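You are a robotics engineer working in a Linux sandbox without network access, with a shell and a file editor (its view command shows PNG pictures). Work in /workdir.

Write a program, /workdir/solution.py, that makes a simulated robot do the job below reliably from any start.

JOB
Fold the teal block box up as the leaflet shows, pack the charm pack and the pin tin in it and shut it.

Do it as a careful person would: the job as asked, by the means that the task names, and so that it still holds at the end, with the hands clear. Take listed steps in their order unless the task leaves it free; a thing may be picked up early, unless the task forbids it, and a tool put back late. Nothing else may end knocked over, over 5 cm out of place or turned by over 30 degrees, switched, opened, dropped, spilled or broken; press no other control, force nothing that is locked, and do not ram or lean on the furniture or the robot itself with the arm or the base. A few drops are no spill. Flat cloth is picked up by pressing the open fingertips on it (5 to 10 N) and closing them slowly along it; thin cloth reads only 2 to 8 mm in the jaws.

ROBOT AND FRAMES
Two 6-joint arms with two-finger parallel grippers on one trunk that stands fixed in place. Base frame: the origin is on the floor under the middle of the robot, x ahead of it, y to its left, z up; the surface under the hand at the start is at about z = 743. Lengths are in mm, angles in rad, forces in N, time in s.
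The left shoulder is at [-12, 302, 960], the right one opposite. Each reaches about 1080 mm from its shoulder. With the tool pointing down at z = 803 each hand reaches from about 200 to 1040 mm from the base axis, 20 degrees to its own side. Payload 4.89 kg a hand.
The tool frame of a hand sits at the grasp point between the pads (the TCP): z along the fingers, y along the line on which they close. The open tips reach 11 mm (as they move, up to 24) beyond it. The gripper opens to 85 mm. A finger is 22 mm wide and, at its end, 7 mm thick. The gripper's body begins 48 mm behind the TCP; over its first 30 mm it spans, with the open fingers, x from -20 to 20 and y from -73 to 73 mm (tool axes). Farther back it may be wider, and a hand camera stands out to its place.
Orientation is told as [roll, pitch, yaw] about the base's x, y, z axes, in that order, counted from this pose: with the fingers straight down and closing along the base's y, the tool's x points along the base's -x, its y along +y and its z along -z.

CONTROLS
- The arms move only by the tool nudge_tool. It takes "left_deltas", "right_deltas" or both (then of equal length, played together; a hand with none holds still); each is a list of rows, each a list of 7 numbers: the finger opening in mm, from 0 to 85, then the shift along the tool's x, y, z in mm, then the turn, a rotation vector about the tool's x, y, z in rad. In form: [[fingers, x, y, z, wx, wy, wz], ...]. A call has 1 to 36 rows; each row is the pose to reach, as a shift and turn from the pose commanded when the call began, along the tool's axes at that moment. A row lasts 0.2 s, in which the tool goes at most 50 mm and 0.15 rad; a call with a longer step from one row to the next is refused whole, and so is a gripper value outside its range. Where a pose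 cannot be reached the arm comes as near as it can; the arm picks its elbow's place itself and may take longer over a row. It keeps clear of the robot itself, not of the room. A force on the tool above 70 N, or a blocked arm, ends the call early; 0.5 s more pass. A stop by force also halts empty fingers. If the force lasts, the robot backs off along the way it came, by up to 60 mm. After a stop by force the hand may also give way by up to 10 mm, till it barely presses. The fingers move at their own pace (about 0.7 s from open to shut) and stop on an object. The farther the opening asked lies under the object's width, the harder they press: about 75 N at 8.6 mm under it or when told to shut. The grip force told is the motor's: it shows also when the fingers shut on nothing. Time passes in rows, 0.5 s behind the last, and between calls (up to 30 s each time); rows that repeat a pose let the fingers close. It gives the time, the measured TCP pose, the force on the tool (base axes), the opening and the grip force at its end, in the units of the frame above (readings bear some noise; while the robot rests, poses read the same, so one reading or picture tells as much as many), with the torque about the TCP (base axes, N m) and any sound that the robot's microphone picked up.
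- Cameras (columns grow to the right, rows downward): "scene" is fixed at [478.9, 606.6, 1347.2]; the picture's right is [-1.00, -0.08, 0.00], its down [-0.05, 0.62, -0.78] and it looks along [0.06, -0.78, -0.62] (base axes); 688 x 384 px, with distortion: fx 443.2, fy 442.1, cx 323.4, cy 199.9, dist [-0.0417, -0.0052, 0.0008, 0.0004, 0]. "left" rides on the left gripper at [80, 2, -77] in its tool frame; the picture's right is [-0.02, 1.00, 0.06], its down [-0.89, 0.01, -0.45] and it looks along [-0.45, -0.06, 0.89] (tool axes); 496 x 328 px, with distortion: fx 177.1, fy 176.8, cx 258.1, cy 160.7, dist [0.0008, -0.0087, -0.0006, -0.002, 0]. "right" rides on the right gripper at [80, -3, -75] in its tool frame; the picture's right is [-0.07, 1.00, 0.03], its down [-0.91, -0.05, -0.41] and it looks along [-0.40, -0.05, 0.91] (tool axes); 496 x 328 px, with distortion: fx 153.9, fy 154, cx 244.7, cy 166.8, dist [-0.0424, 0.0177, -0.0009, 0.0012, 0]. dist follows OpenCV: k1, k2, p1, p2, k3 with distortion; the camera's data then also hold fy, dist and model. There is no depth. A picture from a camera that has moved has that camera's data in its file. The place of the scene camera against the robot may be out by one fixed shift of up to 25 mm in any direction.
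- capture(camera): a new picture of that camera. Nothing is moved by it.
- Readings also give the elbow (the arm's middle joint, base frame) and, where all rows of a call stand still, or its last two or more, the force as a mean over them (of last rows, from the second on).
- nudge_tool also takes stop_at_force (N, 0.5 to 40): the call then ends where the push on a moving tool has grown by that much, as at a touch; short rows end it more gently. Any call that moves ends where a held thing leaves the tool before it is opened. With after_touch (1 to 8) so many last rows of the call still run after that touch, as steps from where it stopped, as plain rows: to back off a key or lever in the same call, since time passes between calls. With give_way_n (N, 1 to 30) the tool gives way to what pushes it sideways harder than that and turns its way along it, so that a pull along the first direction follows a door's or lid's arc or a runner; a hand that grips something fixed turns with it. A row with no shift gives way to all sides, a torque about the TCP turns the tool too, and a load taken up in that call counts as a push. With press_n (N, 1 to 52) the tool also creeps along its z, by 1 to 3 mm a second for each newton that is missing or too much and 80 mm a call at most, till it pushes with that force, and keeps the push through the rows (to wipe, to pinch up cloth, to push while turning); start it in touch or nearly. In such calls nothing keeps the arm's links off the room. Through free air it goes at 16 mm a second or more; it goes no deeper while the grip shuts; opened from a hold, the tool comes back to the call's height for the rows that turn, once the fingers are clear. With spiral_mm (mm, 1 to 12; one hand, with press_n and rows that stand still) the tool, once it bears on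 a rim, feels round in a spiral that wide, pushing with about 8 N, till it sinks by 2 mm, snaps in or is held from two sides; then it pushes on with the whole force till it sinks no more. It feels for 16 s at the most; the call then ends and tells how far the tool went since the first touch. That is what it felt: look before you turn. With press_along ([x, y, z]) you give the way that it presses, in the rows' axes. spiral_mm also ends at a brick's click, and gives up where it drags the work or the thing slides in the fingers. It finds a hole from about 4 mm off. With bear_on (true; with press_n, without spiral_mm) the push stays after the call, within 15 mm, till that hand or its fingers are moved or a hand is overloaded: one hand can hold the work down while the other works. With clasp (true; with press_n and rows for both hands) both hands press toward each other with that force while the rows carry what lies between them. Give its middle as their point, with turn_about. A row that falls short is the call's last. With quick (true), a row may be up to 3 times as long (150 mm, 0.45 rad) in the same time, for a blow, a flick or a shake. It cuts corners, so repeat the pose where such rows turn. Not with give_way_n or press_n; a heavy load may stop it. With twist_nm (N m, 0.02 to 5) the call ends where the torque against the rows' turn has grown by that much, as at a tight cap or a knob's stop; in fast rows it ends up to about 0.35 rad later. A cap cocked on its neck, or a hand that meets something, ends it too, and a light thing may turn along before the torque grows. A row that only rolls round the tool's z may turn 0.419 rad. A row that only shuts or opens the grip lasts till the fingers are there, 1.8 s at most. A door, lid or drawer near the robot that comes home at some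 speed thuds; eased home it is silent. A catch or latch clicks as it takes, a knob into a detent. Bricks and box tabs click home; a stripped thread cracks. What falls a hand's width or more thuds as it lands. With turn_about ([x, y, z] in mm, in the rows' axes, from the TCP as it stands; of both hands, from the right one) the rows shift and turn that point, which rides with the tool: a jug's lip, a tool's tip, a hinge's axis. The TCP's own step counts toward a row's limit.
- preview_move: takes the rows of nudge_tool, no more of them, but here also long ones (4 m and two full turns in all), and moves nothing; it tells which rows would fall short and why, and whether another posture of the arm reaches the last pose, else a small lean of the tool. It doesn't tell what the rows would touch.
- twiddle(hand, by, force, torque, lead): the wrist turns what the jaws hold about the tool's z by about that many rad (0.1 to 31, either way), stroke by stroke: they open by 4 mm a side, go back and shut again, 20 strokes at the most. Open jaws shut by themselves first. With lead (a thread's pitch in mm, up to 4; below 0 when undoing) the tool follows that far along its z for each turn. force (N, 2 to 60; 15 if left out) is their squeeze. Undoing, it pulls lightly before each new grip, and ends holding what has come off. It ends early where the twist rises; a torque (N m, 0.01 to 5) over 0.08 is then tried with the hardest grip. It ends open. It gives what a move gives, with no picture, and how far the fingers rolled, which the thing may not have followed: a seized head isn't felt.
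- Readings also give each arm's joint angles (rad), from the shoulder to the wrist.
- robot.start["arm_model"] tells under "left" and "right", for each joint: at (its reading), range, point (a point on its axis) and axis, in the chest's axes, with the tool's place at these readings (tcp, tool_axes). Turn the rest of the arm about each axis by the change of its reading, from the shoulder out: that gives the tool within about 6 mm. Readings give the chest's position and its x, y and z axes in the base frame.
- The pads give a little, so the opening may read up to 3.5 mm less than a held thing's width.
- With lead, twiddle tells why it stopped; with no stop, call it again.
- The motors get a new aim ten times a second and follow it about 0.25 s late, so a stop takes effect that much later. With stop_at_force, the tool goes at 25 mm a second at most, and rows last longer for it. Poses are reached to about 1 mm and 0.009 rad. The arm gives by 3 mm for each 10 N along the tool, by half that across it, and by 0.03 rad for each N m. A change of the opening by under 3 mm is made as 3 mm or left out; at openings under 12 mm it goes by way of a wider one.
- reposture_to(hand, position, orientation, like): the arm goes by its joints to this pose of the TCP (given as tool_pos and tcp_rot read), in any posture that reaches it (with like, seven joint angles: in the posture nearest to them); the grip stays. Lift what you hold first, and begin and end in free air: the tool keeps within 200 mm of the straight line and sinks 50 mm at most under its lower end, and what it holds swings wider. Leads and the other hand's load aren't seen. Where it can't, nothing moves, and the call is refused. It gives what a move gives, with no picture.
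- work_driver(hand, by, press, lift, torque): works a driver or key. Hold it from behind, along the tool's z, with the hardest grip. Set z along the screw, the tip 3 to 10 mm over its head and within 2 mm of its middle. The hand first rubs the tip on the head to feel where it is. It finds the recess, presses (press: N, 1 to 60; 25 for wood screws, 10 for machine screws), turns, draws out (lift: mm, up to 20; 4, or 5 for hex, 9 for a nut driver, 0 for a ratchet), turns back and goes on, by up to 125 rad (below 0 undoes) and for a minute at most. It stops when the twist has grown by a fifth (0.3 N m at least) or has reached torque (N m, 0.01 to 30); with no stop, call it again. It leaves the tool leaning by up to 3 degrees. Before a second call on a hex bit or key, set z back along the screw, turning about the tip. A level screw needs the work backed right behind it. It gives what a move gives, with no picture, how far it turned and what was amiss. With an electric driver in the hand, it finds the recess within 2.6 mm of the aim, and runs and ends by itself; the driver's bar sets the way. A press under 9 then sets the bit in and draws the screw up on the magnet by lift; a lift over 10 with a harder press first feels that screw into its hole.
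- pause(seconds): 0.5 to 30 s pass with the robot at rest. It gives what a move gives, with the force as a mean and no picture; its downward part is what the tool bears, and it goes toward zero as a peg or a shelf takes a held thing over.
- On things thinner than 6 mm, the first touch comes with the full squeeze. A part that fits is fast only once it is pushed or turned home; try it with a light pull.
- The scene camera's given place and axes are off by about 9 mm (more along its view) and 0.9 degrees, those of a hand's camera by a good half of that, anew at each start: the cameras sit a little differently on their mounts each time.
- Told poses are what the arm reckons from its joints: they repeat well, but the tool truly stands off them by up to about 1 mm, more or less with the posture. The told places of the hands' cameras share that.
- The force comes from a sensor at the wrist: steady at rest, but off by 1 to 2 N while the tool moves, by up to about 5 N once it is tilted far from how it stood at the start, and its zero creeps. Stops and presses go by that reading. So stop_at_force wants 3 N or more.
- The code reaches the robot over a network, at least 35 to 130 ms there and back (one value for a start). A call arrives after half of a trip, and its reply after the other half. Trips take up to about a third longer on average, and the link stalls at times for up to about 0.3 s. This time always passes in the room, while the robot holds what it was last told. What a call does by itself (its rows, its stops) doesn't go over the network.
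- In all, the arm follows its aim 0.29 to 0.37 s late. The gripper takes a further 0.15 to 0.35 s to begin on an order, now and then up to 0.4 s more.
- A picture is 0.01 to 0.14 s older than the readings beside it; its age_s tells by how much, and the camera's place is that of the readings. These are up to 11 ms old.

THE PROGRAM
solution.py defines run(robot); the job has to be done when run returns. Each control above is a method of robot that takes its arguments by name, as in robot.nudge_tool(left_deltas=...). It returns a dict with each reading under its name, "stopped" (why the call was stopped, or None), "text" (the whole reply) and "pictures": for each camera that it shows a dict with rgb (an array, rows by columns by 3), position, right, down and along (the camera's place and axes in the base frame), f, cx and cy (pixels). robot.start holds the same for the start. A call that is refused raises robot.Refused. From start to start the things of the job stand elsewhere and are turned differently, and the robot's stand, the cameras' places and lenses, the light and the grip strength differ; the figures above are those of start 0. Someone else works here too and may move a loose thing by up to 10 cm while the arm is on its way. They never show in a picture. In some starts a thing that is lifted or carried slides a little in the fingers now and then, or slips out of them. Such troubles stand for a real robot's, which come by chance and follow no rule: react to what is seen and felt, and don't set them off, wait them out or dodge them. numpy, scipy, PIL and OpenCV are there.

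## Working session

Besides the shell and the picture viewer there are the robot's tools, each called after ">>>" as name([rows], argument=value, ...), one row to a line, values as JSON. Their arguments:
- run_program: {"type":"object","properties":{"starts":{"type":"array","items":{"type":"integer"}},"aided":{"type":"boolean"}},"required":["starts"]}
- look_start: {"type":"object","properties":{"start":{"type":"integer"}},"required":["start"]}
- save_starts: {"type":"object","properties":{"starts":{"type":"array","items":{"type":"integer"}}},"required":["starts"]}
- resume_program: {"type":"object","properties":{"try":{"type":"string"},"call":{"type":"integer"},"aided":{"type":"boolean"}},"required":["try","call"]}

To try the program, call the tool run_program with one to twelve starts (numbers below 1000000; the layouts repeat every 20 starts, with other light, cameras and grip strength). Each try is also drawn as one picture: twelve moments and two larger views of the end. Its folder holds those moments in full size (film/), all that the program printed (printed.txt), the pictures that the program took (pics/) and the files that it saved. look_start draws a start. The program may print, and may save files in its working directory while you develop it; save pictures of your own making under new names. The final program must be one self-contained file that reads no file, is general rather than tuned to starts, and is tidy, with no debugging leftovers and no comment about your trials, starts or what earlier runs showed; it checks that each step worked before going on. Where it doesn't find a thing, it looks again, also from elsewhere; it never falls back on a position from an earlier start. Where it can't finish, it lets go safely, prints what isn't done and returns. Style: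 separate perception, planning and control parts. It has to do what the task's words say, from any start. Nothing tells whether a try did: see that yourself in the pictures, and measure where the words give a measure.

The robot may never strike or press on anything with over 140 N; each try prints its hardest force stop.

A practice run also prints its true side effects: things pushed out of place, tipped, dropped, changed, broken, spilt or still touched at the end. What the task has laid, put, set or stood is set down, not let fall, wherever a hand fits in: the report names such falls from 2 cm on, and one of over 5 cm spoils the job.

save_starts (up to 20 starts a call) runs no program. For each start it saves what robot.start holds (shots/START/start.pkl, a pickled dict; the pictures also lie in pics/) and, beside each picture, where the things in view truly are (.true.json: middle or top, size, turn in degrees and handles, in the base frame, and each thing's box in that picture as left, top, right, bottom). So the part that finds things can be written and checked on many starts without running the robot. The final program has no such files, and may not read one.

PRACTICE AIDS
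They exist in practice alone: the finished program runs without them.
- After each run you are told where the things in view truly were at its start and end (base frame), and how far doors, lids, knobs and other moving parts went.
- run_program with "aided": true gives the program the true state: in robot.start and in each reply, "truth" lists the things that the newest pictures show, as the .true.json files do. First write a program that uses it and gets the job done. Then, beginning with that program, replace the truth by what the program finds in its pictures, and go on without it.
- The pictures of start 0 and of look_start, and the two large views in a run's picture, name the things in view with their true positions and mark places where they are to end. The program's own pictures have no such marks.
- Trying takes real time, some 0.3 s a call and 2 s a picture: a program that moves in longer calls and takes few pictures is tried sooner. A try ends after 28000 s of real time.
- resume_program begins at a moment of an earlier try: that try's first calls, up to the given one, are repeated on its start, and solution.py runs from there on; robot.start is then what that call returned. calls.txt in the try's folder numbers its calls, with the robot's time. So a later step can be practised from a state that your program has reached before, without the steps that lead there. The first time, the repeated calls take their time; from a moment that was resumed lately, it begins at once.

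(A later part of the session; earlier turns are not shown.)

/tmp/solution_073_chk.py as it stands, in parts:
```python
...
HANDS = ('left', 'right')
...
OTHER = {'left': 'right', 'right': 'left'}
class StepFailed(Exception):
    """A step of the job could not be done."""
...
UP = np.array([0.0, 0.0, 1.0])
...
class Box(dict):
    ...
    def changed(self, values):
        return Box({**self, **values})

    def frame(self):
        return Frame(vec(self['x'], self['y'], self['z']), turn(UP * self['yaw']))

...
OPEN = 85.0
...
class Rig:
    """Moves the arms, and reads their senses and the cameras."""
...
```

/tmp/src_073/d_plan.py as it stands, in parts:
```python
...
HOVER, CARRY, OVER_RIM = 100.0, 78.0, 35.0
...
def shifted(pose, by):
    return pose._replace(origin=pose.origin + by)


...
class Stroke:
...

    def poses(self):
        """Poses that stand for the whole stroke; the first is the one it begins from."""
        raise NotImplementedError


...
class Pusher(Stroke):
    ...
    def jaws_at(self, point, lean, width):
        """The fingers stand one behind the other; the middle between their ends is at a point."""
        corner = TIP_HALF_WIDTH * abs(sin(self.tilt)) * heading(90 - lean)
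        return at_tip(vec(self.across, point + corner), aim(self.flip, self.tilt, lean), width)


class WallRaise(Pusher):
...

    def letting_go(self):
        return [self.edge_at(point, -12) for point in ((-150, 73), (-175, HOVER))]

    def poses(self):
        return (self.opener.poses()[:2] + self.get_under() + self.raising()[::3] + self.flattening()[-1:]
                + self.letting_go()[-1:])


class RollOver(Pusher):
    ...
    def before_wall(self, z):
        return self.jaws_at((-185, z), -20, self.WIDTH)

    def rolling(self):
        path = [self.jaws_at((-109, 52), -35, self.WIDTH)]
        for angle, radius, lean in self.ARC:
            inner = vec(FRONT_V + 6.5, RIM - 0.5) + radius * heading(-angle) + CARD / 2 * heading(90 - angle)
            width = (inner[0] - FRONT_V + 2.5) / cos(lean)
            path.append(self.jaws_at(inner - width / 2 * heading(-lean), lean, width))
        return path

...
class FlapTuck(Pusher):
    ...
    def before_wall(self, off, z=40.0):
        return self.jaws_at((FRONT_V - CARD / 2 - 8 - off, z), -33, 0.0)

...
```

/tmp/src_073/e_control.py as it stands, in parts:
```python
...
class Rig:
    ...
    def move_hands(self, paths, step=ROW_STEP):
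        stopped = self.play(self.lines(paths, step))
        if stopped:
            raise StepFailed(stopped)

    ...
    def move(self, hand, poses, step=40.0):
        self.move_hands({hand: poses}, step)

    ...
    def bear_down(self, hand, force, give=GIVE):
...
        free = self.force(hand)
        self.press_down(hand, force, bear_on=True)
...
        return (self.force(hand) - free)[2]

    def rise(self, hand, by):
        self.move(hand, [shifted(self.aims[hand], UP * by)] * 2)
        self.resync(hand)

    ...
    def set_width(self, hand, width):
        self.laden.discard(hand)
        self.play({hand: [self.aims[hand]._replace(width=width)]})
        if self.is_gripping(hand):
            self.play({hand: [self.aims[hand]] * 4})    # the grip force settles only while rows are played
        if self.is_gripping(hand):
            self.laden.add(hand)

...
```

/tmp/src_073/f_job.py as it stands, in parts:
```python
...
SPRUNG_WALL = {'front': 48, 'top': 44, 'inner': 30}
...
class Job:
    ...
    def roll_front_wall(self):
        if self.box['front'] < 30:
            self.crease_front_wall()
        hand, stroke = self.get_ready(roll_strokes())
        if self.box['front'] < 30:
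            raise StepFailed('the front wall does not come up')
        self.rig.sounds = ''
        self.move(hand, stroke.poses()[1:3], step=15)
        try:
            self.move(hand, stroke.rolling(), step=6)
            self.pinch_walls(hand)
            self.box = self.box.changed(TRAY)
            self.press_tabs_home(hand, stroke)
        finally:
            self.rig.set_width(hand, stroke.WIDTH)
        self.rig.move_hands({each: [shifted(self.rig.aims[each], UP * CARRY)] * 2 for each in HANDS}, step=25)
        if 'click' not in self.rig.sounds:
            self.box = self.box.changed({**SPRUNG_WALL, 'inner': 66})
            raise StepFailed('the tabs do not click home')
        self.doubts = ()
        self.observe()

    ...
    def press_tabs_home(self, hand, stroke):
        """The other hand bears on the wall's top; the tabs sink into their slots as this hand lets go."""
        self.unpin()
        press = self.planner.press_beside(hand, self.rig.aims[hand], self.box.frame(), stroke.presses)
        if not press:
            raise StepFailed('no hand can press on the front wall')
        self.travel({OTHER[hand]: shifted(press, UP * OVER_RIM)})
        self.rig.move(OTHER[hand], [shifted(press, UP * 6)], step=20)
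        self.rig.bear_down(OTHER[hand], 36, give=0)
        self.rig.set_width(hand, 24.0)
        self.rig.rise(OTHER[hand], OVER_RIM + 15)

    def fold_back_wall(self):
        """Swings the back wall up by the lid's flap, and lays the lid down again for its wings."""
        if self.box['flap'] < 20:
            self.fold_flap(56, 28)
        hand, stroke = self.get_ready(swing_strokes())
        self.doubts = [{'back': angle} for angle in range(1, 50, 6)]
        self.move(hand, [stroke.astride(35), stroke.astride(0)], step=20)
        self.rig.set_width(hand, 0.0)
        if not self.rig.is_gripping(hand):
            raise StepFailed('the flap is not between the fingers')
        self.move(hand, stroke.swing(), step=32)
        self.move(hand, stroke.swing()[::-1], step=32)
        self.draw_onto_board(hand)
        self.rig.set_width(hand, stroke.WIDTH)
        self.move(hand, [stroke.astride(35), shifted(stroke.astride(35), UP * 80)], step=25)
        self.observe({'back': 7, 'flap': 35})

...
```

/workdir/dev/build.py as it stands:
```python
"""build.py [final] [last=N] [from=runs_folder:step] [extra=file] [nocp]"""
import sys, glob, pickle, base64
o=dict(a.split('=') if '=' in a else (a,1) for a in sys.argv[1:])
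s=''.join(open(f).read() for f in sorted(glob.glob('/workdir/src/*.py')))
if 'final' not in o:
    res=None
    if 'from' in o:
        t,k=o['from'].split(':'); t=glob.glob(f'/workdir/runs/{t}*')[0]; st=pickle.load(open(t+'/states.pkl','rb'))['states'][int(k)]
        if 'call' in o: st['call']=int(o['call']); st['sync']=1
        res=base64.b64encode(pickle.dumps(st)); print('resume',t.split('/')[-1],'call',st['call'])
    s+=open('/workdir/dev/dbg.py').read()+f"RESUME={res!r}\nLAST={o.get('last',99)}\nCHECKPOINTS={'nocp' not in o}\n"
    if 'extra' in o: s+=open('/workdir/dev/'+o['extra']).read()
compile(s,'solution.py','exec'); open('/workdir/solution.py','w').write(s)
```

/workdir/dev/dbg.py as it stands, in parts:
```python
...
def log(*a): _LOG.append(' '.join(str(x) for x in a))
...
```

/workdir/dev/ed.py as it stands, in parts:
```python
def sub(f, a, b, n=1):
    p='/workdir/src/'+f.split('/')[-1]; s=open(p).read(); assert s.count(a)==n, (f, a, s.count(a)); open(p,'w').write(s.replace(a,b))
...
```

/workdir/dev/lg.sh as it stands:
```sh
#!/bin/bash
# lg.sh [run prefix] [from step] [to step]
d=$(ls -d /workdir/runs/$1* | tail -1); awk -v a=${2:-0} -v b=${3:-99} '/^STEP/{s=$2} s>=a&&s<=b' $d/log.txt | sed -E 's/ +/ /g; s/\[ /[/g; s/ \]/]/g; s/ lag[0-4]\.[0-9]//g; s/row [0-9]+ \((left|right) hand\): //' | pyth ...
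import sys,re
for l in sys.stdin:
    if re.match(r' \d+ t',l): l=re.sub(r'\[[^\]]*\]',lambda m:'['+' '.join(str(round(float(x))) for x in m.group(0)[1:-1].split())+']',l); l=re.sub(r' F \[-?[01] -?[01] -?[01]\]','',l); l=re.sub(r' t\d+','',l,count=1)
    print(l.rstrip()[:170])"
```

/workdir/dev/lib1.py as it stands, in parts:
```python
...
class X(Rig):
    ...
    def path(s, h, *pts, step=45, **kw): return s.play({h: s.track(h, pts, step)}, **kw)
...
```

```bash
cd /workdir; for r in 074_start608 074_start616; do echo $r; bash dev/lg.sh $r 7 7 | awk '/ r18 | l18 | r17 | l17 | r19 | l19 /{p=1} p' | cut -c1-110; done; grep -n "def bear_down" -A22 src/e_control.py; grep -n "def press_down" -A14 src/e_control.py; grep -n "def relax" -A10 src/e_control.py;  grep -n "def rise" -A10 src/e_control.py; grep -n "^FRONT_V\|^RIM\|^CARD\|^HOVER\|^CARRY\|^OVER_RIM\|FRONT_V,\|RIM =\|CARRY =" src/*.py | head
```

```text
074_start608
 155 l18 [-35 -78 20] F [1 7 6] w20.0/13 g35 fw=89 wt=88 iw=76 lfe=90
 156 l1 [-35 -80 20] F [2 2 8] w16.5/4 g44 wt=77 iw=92
 157 l4 [-35 -81 21] F [2 1 8] w15.2/4 g38 wt=75 iw=96
 158 l3 [-35 -83 21] F [1 -3 6] w9.2/4 g37 wt=73 iw=107
 159 r4 [3 14 94] lag24.9
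 160 r12 [60 -80 97] F [0 0 -2]
 161 r2 [60 -80 69]
 162 r4 [60 -80 63] lag5.8 F [4 3 28]
 163 r4 [59 -80 63] F [5 4 35] wt=75 iw=105
 164 l1 [-35 -83 20] w24.0/24 g0 wt=84 iw=95 click, click
 165 r3 [58 -80 90] lag22.9 F [0 0 -2] wt=86 iw=93
 166 l1 [-37 -83 25] w56.0/56 g0
 167 l5 [-36 -83 102] w56.0/56 g0 r5 [58 -80 168] F [-1 0 -2]
 match 0.91 cpu 0.2
 OBS 170 err [-0.4 -1.5 0.4] -0.0
END err [-0.4 -1.5 0.4] -0.0
074_start616
 152 l17 [1 15 107] r17 [-20 -186 104] w55.6/56 g0
 match 0.89 cpu 0.5
 OBS 155 err [0.5 0. -0.5] 0.1 wt 44/36 iw 30/40 lbe 86/89
 156 l5 [0 15 9]
 157 l4 [0 15 4] lag5.1 F [-4 8 40]
 158 l4 [0 15 4] F [-1 0 42]
 159 r8 [-21 -111 55] F [0 -2 2] w55.9/56 g0 fw=64 wt=44 iw=45
 160 r18 [-20 -81 20] F [0 2 1] w13.7/13 g1 fw=90 wt=54 iw=119 lfe=90
 161 r1 [-20 -83 20] F [-2 -1 0] w9.2/4 g16 wt=58 iw=121
 162 r4 [-20 -83 20] F [-1 -2 0] w9.2/4 g16
 163 l4 [-1 16 99] lag20.6
 164 l16 [60 -80 93]
 165 l2 [60 -80 64]
 166 l4 [60 -80 58] lag5.1 F [-4 7 31] wt=62 iw=118 bw=-2
 167 l4 [60 -81 58] F [-4 8 36] tilt2
 168 r1 [-20 -84 20] w23.6/24 g0 wt=87 iw=93 tilt3 click, click
 169 l3 [60 -80 87] lag21.1 bw=-0
 170 r1 [-22 -84 24] w56.4/56 g0
 171 l5 [60 -80 165] r5 [-22 -82 102] w56.4/56 g0
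 match 0.87 cpu 0.2
 OBS 174 err [-0.5 -1. -0.5] 0.2
END err [-0.5 -1. -0.5] 0.2
105:    def bear_down(self, hand, force, give=GIVE):
106-        """Presses straight down, giving way to the side, and stays so. Gives the force that the hand takes up."""
107-        free = self.force(hand)
108-        self.press_down(hand, force, bear_on=True)
109-        self.press_down(hand, force, (self.force(hand) - free) * (give, give, 0), bear_on=True)
110-        return (self.force(hand) - free)[2]
111-
112-    def rise(self, hand, by):
113-        self.move(hand, [shifted(self.aims[hand], UP * by)] * 2)
114-        self.resync(hand)
115-
116-    def relax(self, hand):
117-        """Ceases to strain against whatever holds a hand back."""
118-        self.move(hand, [self.pose(hand)._replace(width=self.aims[hand].width)] * 2, step=4)
119-
120-    def set_width(self, hand, width):
121-        self.laden.discard(hand)
122-        self.play({hand: [self.aims[hand]._replace(width=width)]})
123-        if self.is_gripping(hand):
124-            self.play({hand: [self.aims[hand]] * 4})    # the grip force settles only while rows are played
125-        if self.is_gripping(hand):
126-            self.laden.add(hand)
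127-
100:    def press_down(self, hand, force, shift=0.0, **options):
101-        down = (-UP @ self.aims[hand].axes).tolist()
102-        self.play({hand: [shifted(self.aims[hand], shift)] * 4}, press_n=force, press_along=down, **options)
103-        self.resync(hand)
104-
105-    def bear_down(self, hand, force, give=GIVE):
106-        """Presses straight down, giving way to the side, and stays so. Gives the force that the hand takes up."""
107-        free = self.force(hand)
108-        self.press_down(hand, force, bear_on=True)
109-        self.press_down(hand, force, (self.force(hand) - free) * (give, give, 0), bear_on=True)
110-        return (self.force(hand) - free)[2]
111-
112-    def rise(self, hand, by):
113-        self.move(hand, [shifted(self.aims[hand], UP * by)] * 2)
114-        self.resync(hand)
116:    def relax(self, hand):
117-        """Ceases to strain against whatever holds a hand back."""
118-        self.move(hand, [self.pose(hand)._replace(width=self.aims[hand].width)] * 2, step=4)
119-
120-    def set_width(self, hand, width):
121-        self.laden.discard(hand)
122-        self.play({hand: [self.aims[hand]._replace(width=width)]})
123-        if self.is_gripping(hand):
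124-            self.play({hand: [self.aims[hand]] * 4})    # the grip force settles only while rows are played
125-        if self.is_gripping(hand):
126-            self.laden.add(hand)
112:    def rise(self, hand, by):
113-        self.move(hand, [shifted(self.aims[hand], UP * by)] * 2)
114-        self.resync(hand)
115-
116-    def relax(self, hand):
117-        """Ceases to strain against whatever holds a hand back."""
118-        self.move(hand, [self.pose(hand)._replace(width=self.aims[hand].width)] * 2, step=4)
119-
120-    def set_width(self, hand, width):
121-        self.laden.discard(hand)
122-        self.play({hand: [self.aims[hand]._replace(width=width)]})
src/b_model.py:4:CARD = 3.0
src/b_model.py:7:FRONT_V, TOP_V, INNER_V, INNER_EDGE = -86.5, -139.5, -146.3, -197.9
src/b_model.py:12:RIM = WALL + CARD
src/d_plan.py:4:HOVER, CARRY, OVER_RIM = 100.0, 78.0, 35.0
src/d_plan.py:225:        return [self.edge_at(vec(FRONT_V, CARD / 2) + radius * heading(180 - angle), self.LEAN)
```

```bash
cd /workdir; cat > /tmp/tabs.py <<'E'
import glob,re,sys,subprocess
for d in sorted(glob.glob('runs/06[4-8]*')+glob.glob('runs/07[0124-9]*')):
    try: t=open(d+'/log.txt').read()
    except: continue
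    m=re.search(r'STEP 7.*?(?=STEP 8|\Z)',t,re.S)
    if not m: continue
    L=[re.sub(r' +',' ',l).replace('[ ','[') for l in m.group(0).split('\n')]
    wt=iw=0; rows=[]
    for l in L:
        a=re.search(r'wt=(-?\d+)',l); b=re.search(r'iw=(-?\d+)',l)
        if a: wt=int(a[1])
        if b: iw=int(b[1])
        rows.append((l,wt,iw))
    for i,(l,wt,iw) in enumerate(rows):
        if '/24 ' in l:
            f=lambda l:' '.join(str(round(float(x))) for g in re.findall(r'\[([^\]]*)\]',l)[:2] for x in g.split())
            print(d[5:].replace('_start',' '),'pre',rows[i-3][1:], 'press',f(rows[i-1][0]),rows[i-1][1:],'open',(wt,iw),'after',rows[i+2][1:], 'click@',[j-i for j in range(i-8,i+3) if 'click' in rows[j][0].lower()])
E
python3 /tmp/tabs.py
```

```text
068 307 pre (67, 113) press 40 -80 58 0 2 35 (67, 113) open (94, 86) after (94, 86) click@ [0]
068 317 pre (70, 110) press 63 -75 51 -1 11 33 (83, 98) open (95, 86) after (95, 86) click@ [-2]
068 400 pre (71, 110) press 59 -81 62 -4 5 36 (71, 110) open (95, 85) after (95, 85) click@ [0]
068 403 pre (48, 24) press  (48, 24) open (48, 24) after (48, 24) click@ []
068 403 pre (71, 109) press 61 -79 58 -1 3 34 (95, 86) open (95, 86) after (95, 86) click@ [-2]
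068 406 pre (70, 110) press 60 -80 62 -5 0 36 (70, 110) open (95, 85) after (94, 85) click@ [0]
068 407 pre (71, 110) press 40 -80 58 -1 3 36 (71, 110) open (94, 86) after (94, 86) click@ [0]
068 408 pre (70, 110) press 60 -80 63 0 4 36 (74, 106) open (91, 88) after (91, 88) click@ [0]
068 410 pre (74, 106) press 60 -81 57 -4 0 36 (95, 86) open (95, 86) after (95, 86) click@ [-2]
068 412 pre (72, 108) press 60 -80 61 -1 2 36 (81, 100) open (94, 85) after (94, 85) click@ [-2]
068 415 pre (70, 110) press -59 -80 64 -1 4 38 (70, 110) open (95, 86) after (95, 86) click@ [0]
068 416 pre (70, 110) press 60 -80 56 -3 4 35 (81, 99) open (92, 88) after (92, 88) click@ [-1]
068 419 pre (71, 109) press 62 -78 56 -4 -1 34 (71, 109) open (89, 91) after (89, 91) click@ [0]
070 504 pre (70, 110) press 62 -74 33 -2 9 2 (70, 110) open (70, 108) after (70, 108) click@ []
070 504 pre (73, 108) press 63 -71 42 1 13 3 (75, 105) open (75, 105) after (75, 105) click@ []
070 504 pre (75, 105) press 62 -73 49 -2 15 28 (75, 105) open (75, 104) after (75, 104) click@ []
070 504 pre (75, 104) press 62 -77 54 -5 8 34 (77, 104) open (91, 88) after (91, 88) click@ [0]
070 511 pre (70, 110) press -60 -81 64 1 1 38 (70, 110) open (92, 87) after (92, 87) click@ [0]
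071 504 pre (72, 108) press 64 -81 57 -5 14 34 (75, 105) open (87, 92) after (87, 92) click@ [0]
074 607 pre (59, 121) press 60 -80 58 -5 9 36 (61, 119) open (70, 108) after (49, 94) click@ []
074 608 pre (73, 107) press 59 -80 63 5 4 35 (75, 105) open (84, 95) after (86, 93) click@ [0]
074 616 pre (58, 121) press 60 -81 58 -4 8 36 (62, 118) open (87, 93) after (87, 93) click@ [0]
```

```bash
cd /workdir; for r in 068_start407 068_start416 070_start504; do echo $r; bash dev/lg.sh $r 7 7 | awk '/ r18 | l18 /{if(/\/13/)p=1} p' | head -13| cut -c1-110; done; ls /tmp/src_* -d; ls /tmp/solution_*; diff runs/069_start501/solution.py /tmp/solution_073.py; grep -n "^GIVE" src/*.py; sed -n 31,40p src/d_plan.py
```

```text
068_start407
 159 r18 [-35 -81 21] F [-2 -2 1] w13.5/13 g4 fw=90 wt=71 iw=103 the held thing left the tool
 160 r1 [-35 -81 21] F [-2 2 3] w13.2/13 g4
 161 r1 [-35 -83 21] F [-1 -2 4] w9.2/4 g38 iw=110
 162 r4 [-35 -83 21] F [-1 -2 3] w9.2/4 g38
 163 l4 [-1 15 98] lag20.7
 164 l29 [40 -80 93]
 165 l2 [40 -80 64]
 166 l4 [40 -81 59] lag5.0 F [-5 7 34]
 167 l4 [40 -80 58] F [-1 3 36]
 168 r1 [-34 -83 21] w24.1/24 g0 wt=94 iw=86 click, click
 169 l3 [40 -79 88] lag20.5
 170 r1 [-36 -83 25] w56.1/56 g0
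 171 l5 [40 -79 166] r5 [-37 -82 103] w56.1/56 g0
068_start416
 155 r18 [-35 -80 25] lag5.7 F [-2 6 8] w19.0/13 g23 fw=89 wt=88 iw=75 lfe=90
 156 r1 [-35 -80 25] lag5.7 F [-2 6 9] w19.0/4 g23
 157 r4 [-35 -80 25] lag5.6 F [-2 6 8] w18.7/4 g23
 158 r3 [-35 -80 25] F [-2 7 5] w18.7/4 g22 wt=87 iw=77
 159 r3 [-35 -80 25] F [-1 6 1] w18.4/4 g22
 160 r3 [-35 -81 25] F [0 6 -2] w18.4/4 g22 wt=85 iw=80
 161 r3 [-35 -81 25] F [0 6 -5] w17.7/4 g19 wt=82 iw=84
 162 r3 [-35 -82 25] lag5.1 F [1 5 -7] w15.6/4 g16 wt=77 iw=92
 163 r3 [-35 -85 26] lag5.6 F [0 2 -16] w9.5/4 g15 wt=70 iw=110
 164 r3 [-34 -85 26] F [-7 3 -7] w9.5/4 g14
 165 l4 [0 16 97] lag22.0
 166 l30 [59 -80 94]
 167 l2 [59 -80 64]
070_start504
 164 r18 [-35 -80 17] F [-1 4 6] w16.3/13 g20 fw=89 wt=77 iw=93 lfe=90
 165 r1 [-35 -83 17] F [-2 -3 6] w9.2/4 g48 wt=70 iw=110
 166 r4 [-35 -83 17] F [-2 -3 6] w9.2/4 g48
 167 l4 [0 14 96] lag22.5 F [-1 1 -2]
 168 l6 [60 -80 98] F [-2 2 -2]
 169 l2 [61 -80 69] F [-2 1 -1]
 170 l4 [62 -78 54] lag14.6 F [-2 8 18]
 171 l4 [62 -74 33] lag21.2 F [-2 9 2]
 172 r1 [-35 -86 19] w23.9/24 g0 iw=108 tilt2
 173 l3 [60 -78 67] lag16.5 F [-2 1 -2]
 174 r1 [-34 -86 22] w55.9/56 g0
 175 l5 [61 -78 145] F [-2 1 -2] r5 [-35 -83 97] w55.9/56 g0
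FAILED the tabs do not click home
/tmp/src_042
/tmp/src_045
/tmp/src_050
/tmp/src_057
/tmp/src_060
/tmp/src_061
/tmp/src_068
/tmp/src_069
/tmp/src_073
/tmp/solution_069.py
/tmp/solution_073.py
/tmp/solution_073_chk.py
1023a1024,1028
>     def overhang(self, box):
>         """How far the lid's wings reach beyond the board, toward the leaflet."""
>         edges = box.frame()([(su * WING_EDGE, FLAP_V - LID / 2, 0) for su in (-1, 1)])
>         return self.board.local(edges)[:, 0].max() - BOARD_HALF[0]
> 
1122c1127,1128
<             pose = placed(frame, standing_on(spot, aim(toward, *lean * heading(toward))))
---
>             drift = vec(0, lean / 6 * sin(toward), 0)    # leaning fingers slide toward their wrist under load
>             pose = placed(frame, standing_on(spot - drift, aim(toward, *lean * heading(toward))))
1397,1398c1403,1404
<     def bear_down(self, hand, force):
<         """Presses straight down and stays so. Gives the force that the hand has taken up."""
---
>     def bear_down(self, hand, force, give=GIVE):
>         """Presses straight down, giving way to the side, and stays so. Gives the force that the hand takes up."""
1401c1407
<         self.press_down(hand, force, (self.force(hand) - free) * (self.GIVE, self.GIVE, 0), bear_on=True)
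---
>         self.press_down(hand, force, (self.force(hand) - free) * (give, give, 0), bear_on=True)
1737c1743
<         self.rig.bear_down(OTHER[hand], 36)
---
>         self.rig.bear_down(OTHER[hand], 36, give=0)
1752a1759
>         self.draw_onto_board(hand)
1755a1763,1771
> 
>     def draw_onto_board(self, hand):
>         """Slides the box by its flap, if need be, so that fingers fit in between the wings and the leaflet."""
>         overhang = self.planner.overhang(self.box)
>         if overhang > 8:
>             shift = -min(overhang, 45) * self.planner.board.axes[:, 0]
>             self.unpin()
>             self.rig.move(hand, [shifted(self.rig.aims[hand], shift + UP * 3)] * 2, step=8)
>             self.box = self.box.changed({'x': self.box['x'] + shift[0], 'y': self.box['y'] + shift[1]})
def tip_extent(axes, direction):
    """How far the end of the shut fingers reaches from its middle in a direction."""
    return TIP_HALF_WIDTH * abs(axes[:, 0] @ direction) + TIP_THICKNESS * abs(axes[:, 1] @ direction)


def standing_on(point, axes):
    """Shut fingers whose end is over a point, with its lowest corner at that height."""
    return at_tip(point + UP * tip_extent(axes, UP), axes)
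```

```bash
cd /workdir; grep -n "GIVE" src/*.py | head -3; grep -n "OPEN\b" src/*.py | head -4; sed -n 1,14p src/f_job.py; python3 - <<'E'
import sys; sys.path.insert(0,'dev')
from ed import sub
sub('src/f_job.py','''            self.press_tabs_home(hand, stroke)
        finally:
            self.rig.set_width(hand, stroke.WIDTH)
        self.rig.move_hands({each: [shifted(self.rig.aims[each], UP * CARRY)] * 2 for each in HANDS}, step=25)
        if 'click' not in self.rig.sounds:
            self.box = self.box.changed({**SPRUNG_WALL, 'inner': 66})
            raise StepFailed('the tabs do not click home')
        self.doubts = ()
''','''            self.press_tabs_home(hand, stroke)
        except StepFailed:
            self.box = self.box.changed({**SPRUNG_WALL, 'inner': 66})
            self.move(hand, stroke.letting_go(), step=8)
            raise
        self.rig.set_width(hand, stroke.WIDTH)
        self.rig.move_hands({each: [shifted(self.rig.aims[each], UP * CARRY)] * 2 for each in HANDS}, step=25)
        self.doubts = ()
''')
sub('src/f_job.py','''        self.rig.set_width(hand, 24.0)
        self.rig.rise(OTHER[hand], OVER_RIM + 15)
''','''        self.rig.set_width(hand, 24.0)
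        if 'click' not in self.rig.sounds:
            self.rig.bear_down(OTHER[hand], 52)
        self.rig.rise(OTHER[hand], OVER_RIM + 15)
        if 'click' not in self.rig.sounds:
            raise StepFailed('the tabs do not click home')
''')
sub('src/d_plan.py','''    def poses(self):
        return [self.before_wall(HOVER), self.before_wall(60)] + self.rolling()
''','''    def letting_go(self):
        """The fingers open wide, or else a wall that springs back would jam between them and be lifted."""
        return [self.jaws_at(point, -10, 85.0) for point in ((-100, 25), (-100, 25), (-112, 40), (-112, 40))]

    def poses(self):
        return [self.before_wall(HOVER), self.before_wall(60)] + self.rolling()
''')
E
sed -n 40,99p src/e_control.py; python3 dev/build.py last=7 from=074_start607:7
```

```text
src/e_control.py:7:    GIVE = 0.3    # mm for each newton from the side
src/e_control.py:105:    def bear_down(self, hand, force, give=GIVE):
src/b_model.py:138:OPEN = 85.0
src/c_percept.py:5:    return Pose(vec(reply[hand + '_tool_pos']), axes, float(np.clip(reply[hand + '_width'], 0, OPEN)))
src/d_plan.py:596:                    room = gap(hand_balls(pose._replace(width=OPEN)), obstacles)
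src/e_control.py:138:        self.set_width(hand, min(OPEN, self.pose(hand).width + 13))
# ---------------------------------------------------------------------------------- the job

BENCH = vec(600, 0, 750)
ATTEMPTS, TRIES = 5, 3    # at a whole step, and at getting a hand to a thing
OPEN_LIDS = ([{'back': back, 'lid': lid, 'flap': 55} for back, lid in product(range(8, 70, 12), range(1, 50, 12))]
             + [{'back': 85, 'lid': lid} for lid in range(55, 90, 8)]
             + [{'back': 20, 'lid': 80}, {'back': 45, 'lid': 114}])
SPRUNG_WALL = {'front': 48, 'top': 44, 'inner': 30}
FRONT_WALLS = [{'front': front, 'top': top, 'inner': inner}
               for (front, top), inner in product(((0, 0), (42, 10), (50, 44)), range(0, 80, 12))]
# The push on an edge, how far beside it the fingers feel for the board, and their height where there is none.
LIFTS = ((15, 6, -2), (19, 2.5, 0.3), (23, 4, -0.7))


        try:
            self.reply = self.robot.nudge_tool(**rows, **options)
        except self.robot.Refused as refusal:
            raise StepFailed(f'a move was refused: {refusal}')
        self.sounds += self.reply.get('heard') or ''
        for hand, track in tracks.items():
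            self.aims[hand] = track[-1]
            if self.reply['stopped']:
                self.resync(hand)
        return self.reply['stopped']

    def play(self, tracks, **options):
        """Plays tracks of equal length, a pose to a row. Gives why they were stopped, or None.

        A lost load is also reported where card ceases to lean on open fingers, or where a grip slackens
        for a moment; the tracks then go on.
        """
        false_alarms = 0
        while all(tracks.values()):
            stopped = self.nudge({hand: track[:self.ROWS] for hand, track in tracks.items()}, **options)
            lost = re.search(r'row (\d+).*left the tool', stopped or '')
            if lost and false_alarms < 4 and all(map(self.is_held_open, self.laden & set(tracks))):
                tracks = self.lines({hand: track[int(lost[1]) - 1:] for hand, track in tracks.items()}, self.ROW_STEP)
                false_alarms += 1
            elif stopped:
                return stopped
            else:
                tracks = {hand: track[self.ROWS:] for hand, track in tracks.items()}
        return None

    def lines(self, paths, step):
        """Tracks of straight lines through paths of equal length, at most step to a row."""
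        tracks = {hand: [self.aims[hand]] for hand in paths}
        for goals in zip(*paths.values()):
            starts = [track[-1] for track in tracks.values()]
            count = 1 + int(max(max(np.linalg.norm(goal.origin - start.origin) / step,
                                    np.linalg.norm(turn_between(start.axes, goal.axes)) / self.ROW_TURN)
                                for start, goal in zip(starts, goals)))
            for track, start, goal in zip(tracks.values(), starts, goals):
                track += [blend(start, goal, (row + 1) / count) for row in range(count)]
        return {hand: track[1:] for hand, track in tracks.items()}

    def move_hands(self, paths, step=ROW_STEP):
        stopped = self.play(self.lines(paths, step))
        if stopped:
            raise StepFailed(stopped)

    def check_arrival(self, hands):
        if any(np.linalg.norm(self.pose(hand).origin - self.aims[hand].origin) > 12 for hand in hands):
            for hand in hands:
                self.resync(hand)
            raise StepFailed('an arm does not get where it should')

    def move(self, hand, poses, step=40.0):
        self.move_hands({hand: poses}, step)

    def feel(self, hand, poses, force, step=5.0):
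        """Moves slowly till the push on the hand has grown by force. Gives whether it has."""
        return bool(self.play(self.lines({hand: poses}, step), stop_at_force=force))

resume 074_start607 call 124
```

```bash
cd /workdir; python3 - <<'E'
import sys; sys.path.insert(0,'dev')
from ed import sub
sub('src/d_plan.py','''    def letting_go(self):
        """The fingers open wide, or else a wall that springs back would jam between them and be lifted."""
        return [self.jaws_at(point, -10, 85.0) for point in ((-100, 25), (-100, 25), (-112, 40), (-112, 40))]

''','')
sub('src/f_job.py','''            self.box = self.box.changed({**SPRUNG_WALL, 'inner': 66})
            self.move(hand, stroke.letting_go(), step=8)
            raise
''','''            self.let_wall_spring_back(hand)
            raise
''')
sub('src/f_job.py','''    def fold_back_wall(self):
''','''    def let_wall_spring_back(self, hand):
        """The fingers open wide, or else the wall would jam between them and be lifted with the box."""
        self.box = self.box.changed({**SPRUNG_WALL, 'inner': 66})
        outside = shifted(self.rig.aims[hand], self.box.frame().axes @ (0, -22, 15))
        self.rig.move(hand, [outside._replace(width=OPEN)] * 3, step=5)

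    def fold_back_wall(self):
''')
E
cat dev/x1.py | head -20; cat > dev/x2.py <<'E'
_bd = Rig.bear_down
_count = [0]
def _weak(self, hand, force, give=0.3):
    if force in (36, 52) and _count[0] < 2:
        _count[0] += 1
        force = 8
    return _bd(self, hand, force, give)
Rig.bear_down = _weak
E
python3 dev/build.py last=7 from=074_start607:7
```

```text
_mv=Job.move
def _m(self,hand,poses,step=40.):
    for ps in ([[p] for p in poses] if step==18 else [poses]):
        _mv(self,hand,ps,step)
        if step in (15,18):
            self.rig.robot.capture(camera=OTHER[hand]); T=self.rig.robot.T; A=_angles(T); log('      ',A.get('back'),A.get('lid'),A.get('flap'),T.get('teal block box lid flap',{}).get('pivot'))
Job.move=_m
ATTEMPTS=1
resume 074_start607 call 124
```

>>> resume_program(try="074_start607", call=124, aided=true)

```text
start 607: the program ran to its end; ended at 281 s after 49 calls; force stops 0; side effects: none; picture: runs/075_start607/film.png
truly, at the start (base frame, mm): teal block box middle [703.0, 215.0, 745.0], turned 55.0 degrees; charm pack middle [824.0, -142.0, 754.0], turned -31.0 degrees; teal block box inside top [702.0, 216.0, 746.0], turned 55.0 degrees; pin tin middle [969.0, 2.0, 756.0], turned 8.0 degrees; teal block box right back ear middle [672.0, 368.0, 745.0], turned to 0.0 degrees (shut 90.0, open 0.0); teal block box right side middle [765.0, 304.0, 745.0], turned to -0.0 degrees (shut 90.0, open 0.0); teal block box back wall middle [610.0, 279.0, 745.0], turned to -0.0 degrees (shut 90.0, open 0.0); purple-edged project board middle [700.0, 218.0, 739.0], turned -51.0 degrees; teal block box right lid wing middle [574.0, 423.0, 745.0], turned to 0.0 degrees (shut 90.0, open 0.0); teal block box lid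 middle [521.0, 341.0, 745.0], turned to 0.0 degrees (shut 90.0, open 0.0); teal block box right front ear middle [857.0, 239.0, 745.0], turned to -0.0 degrees (shut 90.0, open 0.0); block box leaflet middle [970.0, 429.0, 867.0], turned -46.0 degrees; teal block box front wall middle [796.0, 150.0, 745.0], turned to -0.0 degrees (shut 90.0, open 0.0); teal block box left back ear middle [549.0, 190.0, 745.0], turned to 0.0 degrees (shut 90.0, open 0.0); teal block box left side middle [641.0, 126.0, 745.0], turned to -0.0 degrees (shut 90.0, open 0.0); teal block box wall top middle [821.0, 133.0, 745.0], turned to -0.0 degrees (shut 90.0, open 0.0)
truly, at the end (base frame, mm): teal block box middle [712.0, 218.0, 745.0], turned 52.0 degrees; charm pack middle [825.0, -142.0, 754.0], turned -31.0 degrees; teal block box inside top [711.0, 219.0, 746.0], turned 52.0 degrees; pin tin middle [970.0, 3.0, 756.0], turned 8.0 degrees; teal block box wall top middle [778.0, 167.0, 798.0], turned to 93.6 degrees (shut 90.0, open 0.0); teal block box front wall middle [780.0, 165.0, 771.0], turned to 89.5 degrees (shut 90.0, open 0.0); teal block box inner wall middle [775.0, 169.0, 771.0], turned to 85.6 degrees (shut 90.0, open 0.0); teal block box left side middle [662.0, 154.0, 772.0], turned to 89.7 degrees (shut 90.0, open 0.0); purple-edged project board middle [702.0, 219.0, 739.0], turned -51.0 degrees; teal block box right side middle [762.0, 283.0, 772.0], turned to 89.7 degrees (shut 90.0, open 0.0); teal block box left back ear middle [613.0, 229.0, 772.0], turned to 87.6 degrees (shut 90.0, open 0.0); teal block box right back ear middle [678.0, 311.0, 772.0], turned to 89.0 degrees (shut 90.0, open 0.0); teal block box back wall middle [623.0, 288.0, 745.0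], turned to -0.6 degrees (shut 90.0, open 0.0); block box leaflet middle [970.0, 429.0, 867.0], turned -46.0 degrees; teal block box lid middle [538.0, 354.0, 745.0], turned to 0.5 degrees (shut 90.0, open 0.0); teal block box left lid wing middle [475.0, 280.0, 745.0], turned to 0.0 degrees (shut 90.0, open 0.0)
truly, parts that move: teal block box right back ear turns from 90 (shut) to 0 (open) degrees: 0 at the start, -78.9 to 167.9 on the way, 89 at the end; teal block box right side turns from 90 (shut) to 0 (open) degrees: -0 at the start, -0 to 161.8 on the way, 89.7 at the end; teal block box back wall turns from 90 (shut) to 0 (open) degrees: -0 at the start, -2.9 to 0.5 on the way, -0.6 at the end; teal block box right lid wing turns from 90 (shut) to 0 (open) degrees: 0 at the start, 0 to 0 on the way, -0 at the end; teal block box lid turns from 90 (shut) to 0 (open) degrees: 0 at the start, -0.6 to 0.5 on the way, 0.5 at the end; teal block box right front ear turns from 90 (shut) to 0 (open) degrees: -0 at the start, -78.9 to 166.9 on the way, 89.6 at the end; teal block box front wall turns from 90 (shut) to 0 (open) degrees: -0 at the start, -0 to 90 on the way, 89.5 at the end; teal block box left back ear turns from 90 (shut) to 0 (open) degrees: 0 at the start, -78.8 to 166.9 on the way, 87.6 at the end
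t=281 calls=173 real=119
```

```bash
cd /workdir; bash dev/lg.sh 075 7 7 | awk '/ r18 | l18 /{if(/\/13/)p=1} p' | cut -c1-120 | head -60
```

```text
 158 r18 [-20 -81 23] F [-3 4 8] w14.8/13 g8 fw=89 wt=74 iw=98 lfe=90
 159 r1 [-20 -83 23] F [-1 0 8] w9.2/4 g27 wt=70 iw=110
 160 r4 [-20 -83 24] F [-1 0 8] w9.2/4 g27
 161 l4 [-1 16 99] lag21.4
 162 l14 [60 -80 92]
 163 l2 [60 -80 64] F [0 0 2]
 164 l4 [61 -80 57] lag6.2 F [-4 8 31] wt=72 iw=108
 165 l4 [61 -80 57] F [-5 9 35] wt=74 iw=106
 166 r1 [-20 -84 23] w24.4/24 g0 wt=90 iw=89 bw=-3 tilt5 click, click
 167 l3 [61 -80 84] lag23.2 wt=94 iw=86 bw=-1 rs=90
 168 r1 [-21 -84 28] w56.3/56 g0
 169 l5 [61 -80 162] r5 [-22 -82 102] F [-2 0 0] w56.3/56 g0
 match 0.86 cpu 0.2
 OBS 172 err [-0.4 -1. -0.2] 0.2 wt 87/94 iw 92/86
END err [-0.4 -1. -0.2] 0.2 wt 87/94 iw 92/86
```

```bash
cd /workdir; sed -i 's/self.rig.bear_down(OTHER\[hand\], 36, give=0)/self.rig.bear_down(OTHER[hand], 36, give=0.18)/; s/self.rig.bear_down(OTHER\[hand\], 52)/self.rig.bear_down(OTHER[hand], 52, give=0.18)/' src/f_job.py; python3 dev/build.py last=7 from=074_start607:7 extra=x2.py
```

```text
resume 074_start607 call 124
```

>>> resume_program(try="074_start607", call=124, aided=true)

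```text
start 607: the program ran to its end; ended at 327 s after 79 calls; force stops 0; side effects: none; picture: runs/076_start607/film.png
truly, at the start (base frame, mm): teal block box middle [703.0, 215.0, 745.0], turned 55.0 degrees; charm pack middle [824.0, -142.0, 754.0], turned -31.0 degrees; teal block box inside top [702.0, 216.0, 746.0], turned 55.0 degrees; pin tin middle [969.0, 2.0, 756.0], turned 8.0 degrees; teal block box right back ear middle [672.0, 368.0, 745.0], turned to 0.0 degrees (shut 90.0, open 0.0); teal block box right side middle [765.0, 304.0, 745.0], turned to -0.0 degrees (shut 90.0, open 0.0); teal block box back wall middle [610.0, 279.0, 745.0], turned to -0.0 degrees (shut 90.0, open 0.0); purple-edged project board middle [700.0, 218.0, 739.0], turned -51.0 degrees; teal block box right lid wing middle [574.0, 423.0, 745.0], turned to 0.0 degrees (shut 90.0, open 0.0); teal block box lid middle [521.0, 341.0, 745.0], turned to 0.0 degrees (shut 90.0, open 0.0); teal block box right front ear middle [857.0, 239.0, 745.0], turned to -0.0 degrees (shut 90.0, open 0.0); block box leaflet middle [970.0, 429.0, 867.0], turned -46.0 degrees; teal block box front wall middle [796.0, 150.0, 745.0], turned to -0.0 degrees (shut 90.0, open 0.0); teal block box left back ear middle [549.0, 190.0, 745.0], turned to 0.0 degrees (shut 90.0, open 0.0); teal block box left side middle [641.0, 126.0, 745.0], turned to -0.0 degrees (shut 90.0, open 0.0); teal block box wall top middle [821.0, 133.0, 745.0], turned to -0.0 degrees (shut 90.0, open 0.0)
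truly, at the end (base frame, mm): teal block box middle [718.0, 217.0, 745.0], turned 50.0 degrees; charm pack middle [825.0, -142.0, 754.0], turned -31.0 degrees; teal block box inside top [717.0, 218.0, 746.0], turned 50.0 degrees; pin tin middle [970.0, 3.0, 756.0], turned 8.0 degrees; teal block box wall top middle [782.0, 163.0, 798.0], turned to 90.4 degrees (shut 90.0, open 0.0); teal block box inner wall middle [779.0, 165.0, 771.0], turned to 88.8 degrees (shut 90.0, open 0.0); teal block box front wall middle [785.0, 161.0, 771.0], turned to 89.5 degrees (shut 90.0, open 0.0); teal block box left side middle [666.0, 154.0, 771.0], turned to 89.2 degrees (shut 90.0, open 0.0); purple-edged project board middle [702.0, 219.0, 739.0], turned -51.0 degrees; teal block box right side middle [771.0, 279.0, 771.0], turned to 89.2 degrees (shut 90.0, open 0.0); teal block box left back ear middle [620.0, 231.0, 772.0], turned to 87.6 degrees (shut 90.0, open 0.0); teal block box right back ear middle [688.0, 311.0, 772.0], turned to 89.0 degrees (shut 90.0, open 0.0); teal block box back wall middle [631.0, 289.0, 745.0], turned to -0.1 degrees (shut 90.0, open 0.0); block box leaflet middle [970.0, 429.0, 867.0], turned -46.0 degrees; teal block box lid middle [549.0, 359.0, 745.0], turned to 0.1 degrees (shut 90.0, open 0.0); teal block box left lid wing middle [483.0, 286.0, 745.0], turned to -0.0 degrees (shut 90.0, open 0.0)
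truly, parts that move: teal block box right back ear turns from 90 (shut) to 0 (open) degrees: 0 at the start, 0 to 89.3 on the way, 89 at the end; teal block box right side turns from 90 (shut) to 0 (open) degrees: -0 at the start, -0 to 89.2 on the way, 89.2 at the end; teal block box back wall turns from 90 (shut) to 0 (open) degrees: -0 at the start, -1.6 to 0.5 on the way, -0.1 at the end; teal block box right lid wing turns from 90 (shut) to 0 (open) degrees: 0 at the start, 0 to 0 on the way, -0 at the end; teal block box lid turns from 90 (shut) to 0 (open) degrees: 0 at the start, -0.6 to 0.1 on the way, 0.1 at the end; teal block box right front ear turns from 90 (shut) to 0 (open) degrees: -0 at the start, -0 to 89.8 on the way, 89.6 at the end; teal block box front wall turns from 90 (shut) to 0 (open) degrees: -0 at the start, -0 to 90.3 on the way, 89.5 at the end; teal block box left back ear turns from 90 (shut) to 0 (open) degrees: 0 at the start, 0 to 87.8 on the way, 87.6 at the end
step 7 failed: the tabs do not click home
t=327 calls=203 real=203
```

```bash
cd /workdir; bash dev/lg.sh 076 7 7 | awk '/ r18 | l18 /{if(/\/13/)p=1} p' | cut -c1-120 | head -70
```

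```text
 158 r18 [-20 -79 25] lag5.7 F [-1 5 10] w17.6/13 g20 fw=89 wt=82 iw=85 lfe=90
 159 r1 [-20 -80 25] lag5.5 F [0 3 10] w15.7/4 g36 wt=77 iw=93
 160 r4 [-20 -80 25] lag5.5 F [0 2 10] w15.1/4 g36 iw=94
 161 r3 [-20 -80 25] F [-2 2 9] w14.3/4 g36 wt=74 iw=98
 162 r3 [-20 -81 25] F [-2 3 6] w12.9/4 g31 wt=71 iw=103
 163 r3 [-20 -83 25] F [-1 2 1] w9.2/4 g21 iw=110
 164 l4 [-1 16 101] lag19.8
 165 l14 [60 -80 92] F [0 0 2]
 166 l2 [60 -80 63]
 167 l4 [60 -79 58] lag5.3 F [0 3 7]
 168 l4 [61 -79 58] F [-1 2 8]
 169 r1 [-20 -84 26] w24.4/24 g0 wt=70
 170 l4 [61 -80 58] F [0 2 8]
 171 l4 [61 -80 58] F [0 2 7]
 172 l3 [60 -79 105]
 173 r8 [-25 -106 53] w85.0/85 g0
FAILED the tabs do not click home
 174 l2 [60 -79 115]
 175 r3 [-25 -106 110] w85.0/85 g0
 match 0.70 cpu 0.8
 OBS 178 err [-0.3 0.3 -0.2] 0.1 fw 52/90 wt 46/70 iw 74/109
 179 l5 [0 14 106] F [0 0 2] r5 [-20 -187 104] F [-3 1 2] w56.3/56 g0
 match 0.79 cpu 0.8
 OBS 182 err [0.2 0.9 -0.2] 0.2 fw 86/90 wt 50/70 iw 68/109 rs 92/88 rfe 86/90
 183 l5 [0 14 10] F [0 0 2]
 184 l4 [0 15 6] F [-7 11 42]
 185 l4 [0 14 5] F [-2 2 44] fw=52 wt=42 iw=65
 186 r8 [-20 -111 55] F [-4 0 3] w56.3/56 g0
 187 r18 [-20 -82 23] F [1 0 2] w12.9/13 g2 fw=90 wt=69 iw=106 the held thing left the tool
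 188 r1 [-20 -83 22] F [-1 -1 4] w12.3/13 g3
 189 r1 [-20 -84 21] F [-1 -3 4] w9.2/4 g26 iw=110
 190 r4 [-20 -84 21] F [0 -3 4] w9.2/4 g26
 191 l4 [-2 17 101] lag19.5
 192 l4 [61 -80 93]
 193 l2 [61 -80 64] F [-1 0 2]
 194 l4 [61 -80 57] lag6.4 F [-5 9 31] wt=71
 195 l4 [61 -80 57] F [-3 8 36] iw=108
 196 r1 [-19 -84 20] w24.4/24 g1 wt=90 iw=89 bw=-2 tilt8 click, click
 197 l3 [60 -79 83] lag24.0
 198 r1 [-20 -84 25] w56.3/56 g0
 199 l5 [61 -79 161] r5 [-21 -82 102] w56.3/56 g0
 match 0.88 cpu 0.2
 OBS 202 err [-0.4 -1. -0.2] 0.1 wt 87/90 iw 92/89 lbe 91/88
END err [-0.4 -1. -0.2] 0.1 wt 87/90 iw 92/89 lbe 91/88
```

```bash
cd /workdir; python3 dev/build.py; cat dev/dbg.py | head -70 | cut -c1-200
```

```text
# ======== development wrapper
import pickle, base64, time as _time, traceback
np.set_printoptions(suppress=True, precision=1, linewidth=200)
_NAMES = {'front': 'front wall', 'top': 'wall top', 'inner': 'inner wall', 'back': 'back wall', 'lid': 'lid', 'flap': 'lid flap'}
for _su, _s in ((-1, 'left'), (1, 'right')):
    _NAMES['side', _su] = _s + ' side'; _NAMES['wing', _su] = _s + ' lid wing'
    _NAMES['ear', _su, 1] = _s + ' back ear'; _NAMES['ear', _su, -1] = _s + ' front ear'
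_LOG = []
def log(*a): _LOG.append(' '.join(str(x) for x in a))
def _things(rep):
    t = rep.get('truth') or []
    if isinstance(t, dict):
        return {x['name']: x for v in t.values() for x in (v['things'] if isinstance(v, dict) else v if isinstance(v, list) else [])}
    return {x['name']: x for x in t}
def _short(n): return ''.join(w[0] for w in n.split())
def _angles(T): return {k: T['teal block box ' + n]['now'] for k, n in _NAMES.items() if 'now' in T.get('teal block box ' + n, {})}
def _true_place(T):
    piv = {'back wall': (0, 86.5), 'front wall': (0, -86.5), 'left side': (-81.5, 0), 'right side': (81.5, 0)}
    A = [(0, 0)]; b = T['teal block box']; B = [b['centre'][:2]]
    for n, uv in piv.items():
        if 'teal block box ' + n in T: A.append(uv); B.append(T['teal block box ' + n]['pivot'][:2])
    A = np.array(A, float); B = np.array(B); a = A - A.mean(0); c = B - B.mean(0)
    th = np.degrees(np.arctan2((a[:, 0] * c[:, 1] - a[:, 1] * c[:, 0]).sum(), (a * c).sum()))
    return vec(B.mean(0) - turn(UP * th)[:2, :2] @ A.mean(0), b['foot_top_z'][0]), th
class Spy:
    def __init__(s, robot, first):
        s.r = robot; s.start = robot.start; s.Refused = robot.Refused; s.n = first; s.T = _things(robot.start); s.job = None; s.prev = {}
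    def capture(s, **k):
        s.n += 1; r = s.r.capture(**k); s.T = _things(r) or s.T; return r
    def pause(s, **k):
        s.n += 1; return s.r.pause(**k)
    def nudge_tool(s, **k):
        s.n += 1; r = s.r.nudge_tool(**k); s.T = _things(r); j = s.job; fr = j.box.frame(); o = []
        for h in HANDS:
            if h + '_deltas' in k:
                row = k[h + '_deltas'][-1]; a = j.rig.aims[h]; p = read_pose(r, h)
                o += [h[0] + str(len(k[h + '_deltas'])), fr.local(tip_of(p)), 'lag%.1f' % np.linalg.norm(a.origin + a.axes @ row[1:4] - p.origin), 'F', vec(r[h + '_force']) @ fr.axes] + (['w%.1f/%.0f 
        A = _angles(s.T); ch = ['%s=%.0f' % (_short(_NAMES[n]), a) for n, a in A.items() if abs(a - s.prev.get(n, 0)) > 1.5]
        s.prev.update({n: a for n, a in A.items() if abs(a - s.prev.get(n, 0)) > 1.5}); tilt = s.T.get('teal block box', {}).get('tilt') or 0
        log('  ', s.n, 't%.0f' % r['time_s'], *o, *ch, 'tilt%s' % tilt if tilt > 1 else '', r.get('heard') or '', (r['stopped'] or '').replace('the force on the tool changed by as much as was asked', 
        return r
def _report(job, tag):
    T = job.rig.robot.T; b = job.box; o = [tag]
    if 'teal block box' in T:
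        p, th = _true_place(T); o += ['err', -b.frame().local(p), '%.1f' % ((b['yaw'] - th + 180) % 360 - 180)]
    else: o += [b.frame().origin, '%.1f' % b['yaw']]
    A = _angles(T)
    o += ['%s %.0f%s' % (_short(n), b[k], '/%.0f' % A[k] if k in A else '') for k, n in _NAMES.items() if (abs(b[k] - A[k]) > 3 if k in A else b[k] and not A)]
    for k, it in job.planner.items.items():
        if k.name in T and 'item' in tag: o += [k.name[:3], it.foot[:2] - T[k.name]['centre'][:2]]
    log(*o)
_track = track_box
def track_box(views, box, *a, **k):
    t = _time.process_time(); f = _track(views, box, *a, **k); log('   match %.2f cpu %.1f' % (f.match, _time.process_time() - t)); return f
_observe = Job.observe
def _obs(self, *a, **k):
    _SEEN.append((self.rig.robot.n, dict(self.box), (a[0] if a else None, self.doubts), {x: y for x, y in self.rig.reply.items() if x not in ('pictures', 'truth', 'text')}, tuple(self.rig.mounts)))
    try: return _observe(self, *a, **k)
    finally: _report(self, '   OBS %d' % self.rig.robot.n); _TRUE[self.rig.robot.n] = self.rig.robot.T
Job.observe = _obs; _SEEN = []; _TRUE = {}
def _dump(j):
    return dict(box=dict(j.box), board=tuple(j.planner.board), items=[(k.name, it.foot, it.yaw) for k, it in j.planner.items.items()], pinning=j.pinning, mounts=tuple(j.rig.mounts), aims={h: tuple(p) 
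                start={k: j.rig.robot.start[k] for k in ('arm_model', 'chest position')})
def run(robot):
    st = pickle.loads(base64.b64decode(RESUME)) if RESUME else None
    spy = Spy(robot, st['call'] if st else 0)
    if st: spy.start = {**st['start'], **robot.start}
    job = spy.job = Job(spy); states = {}
```

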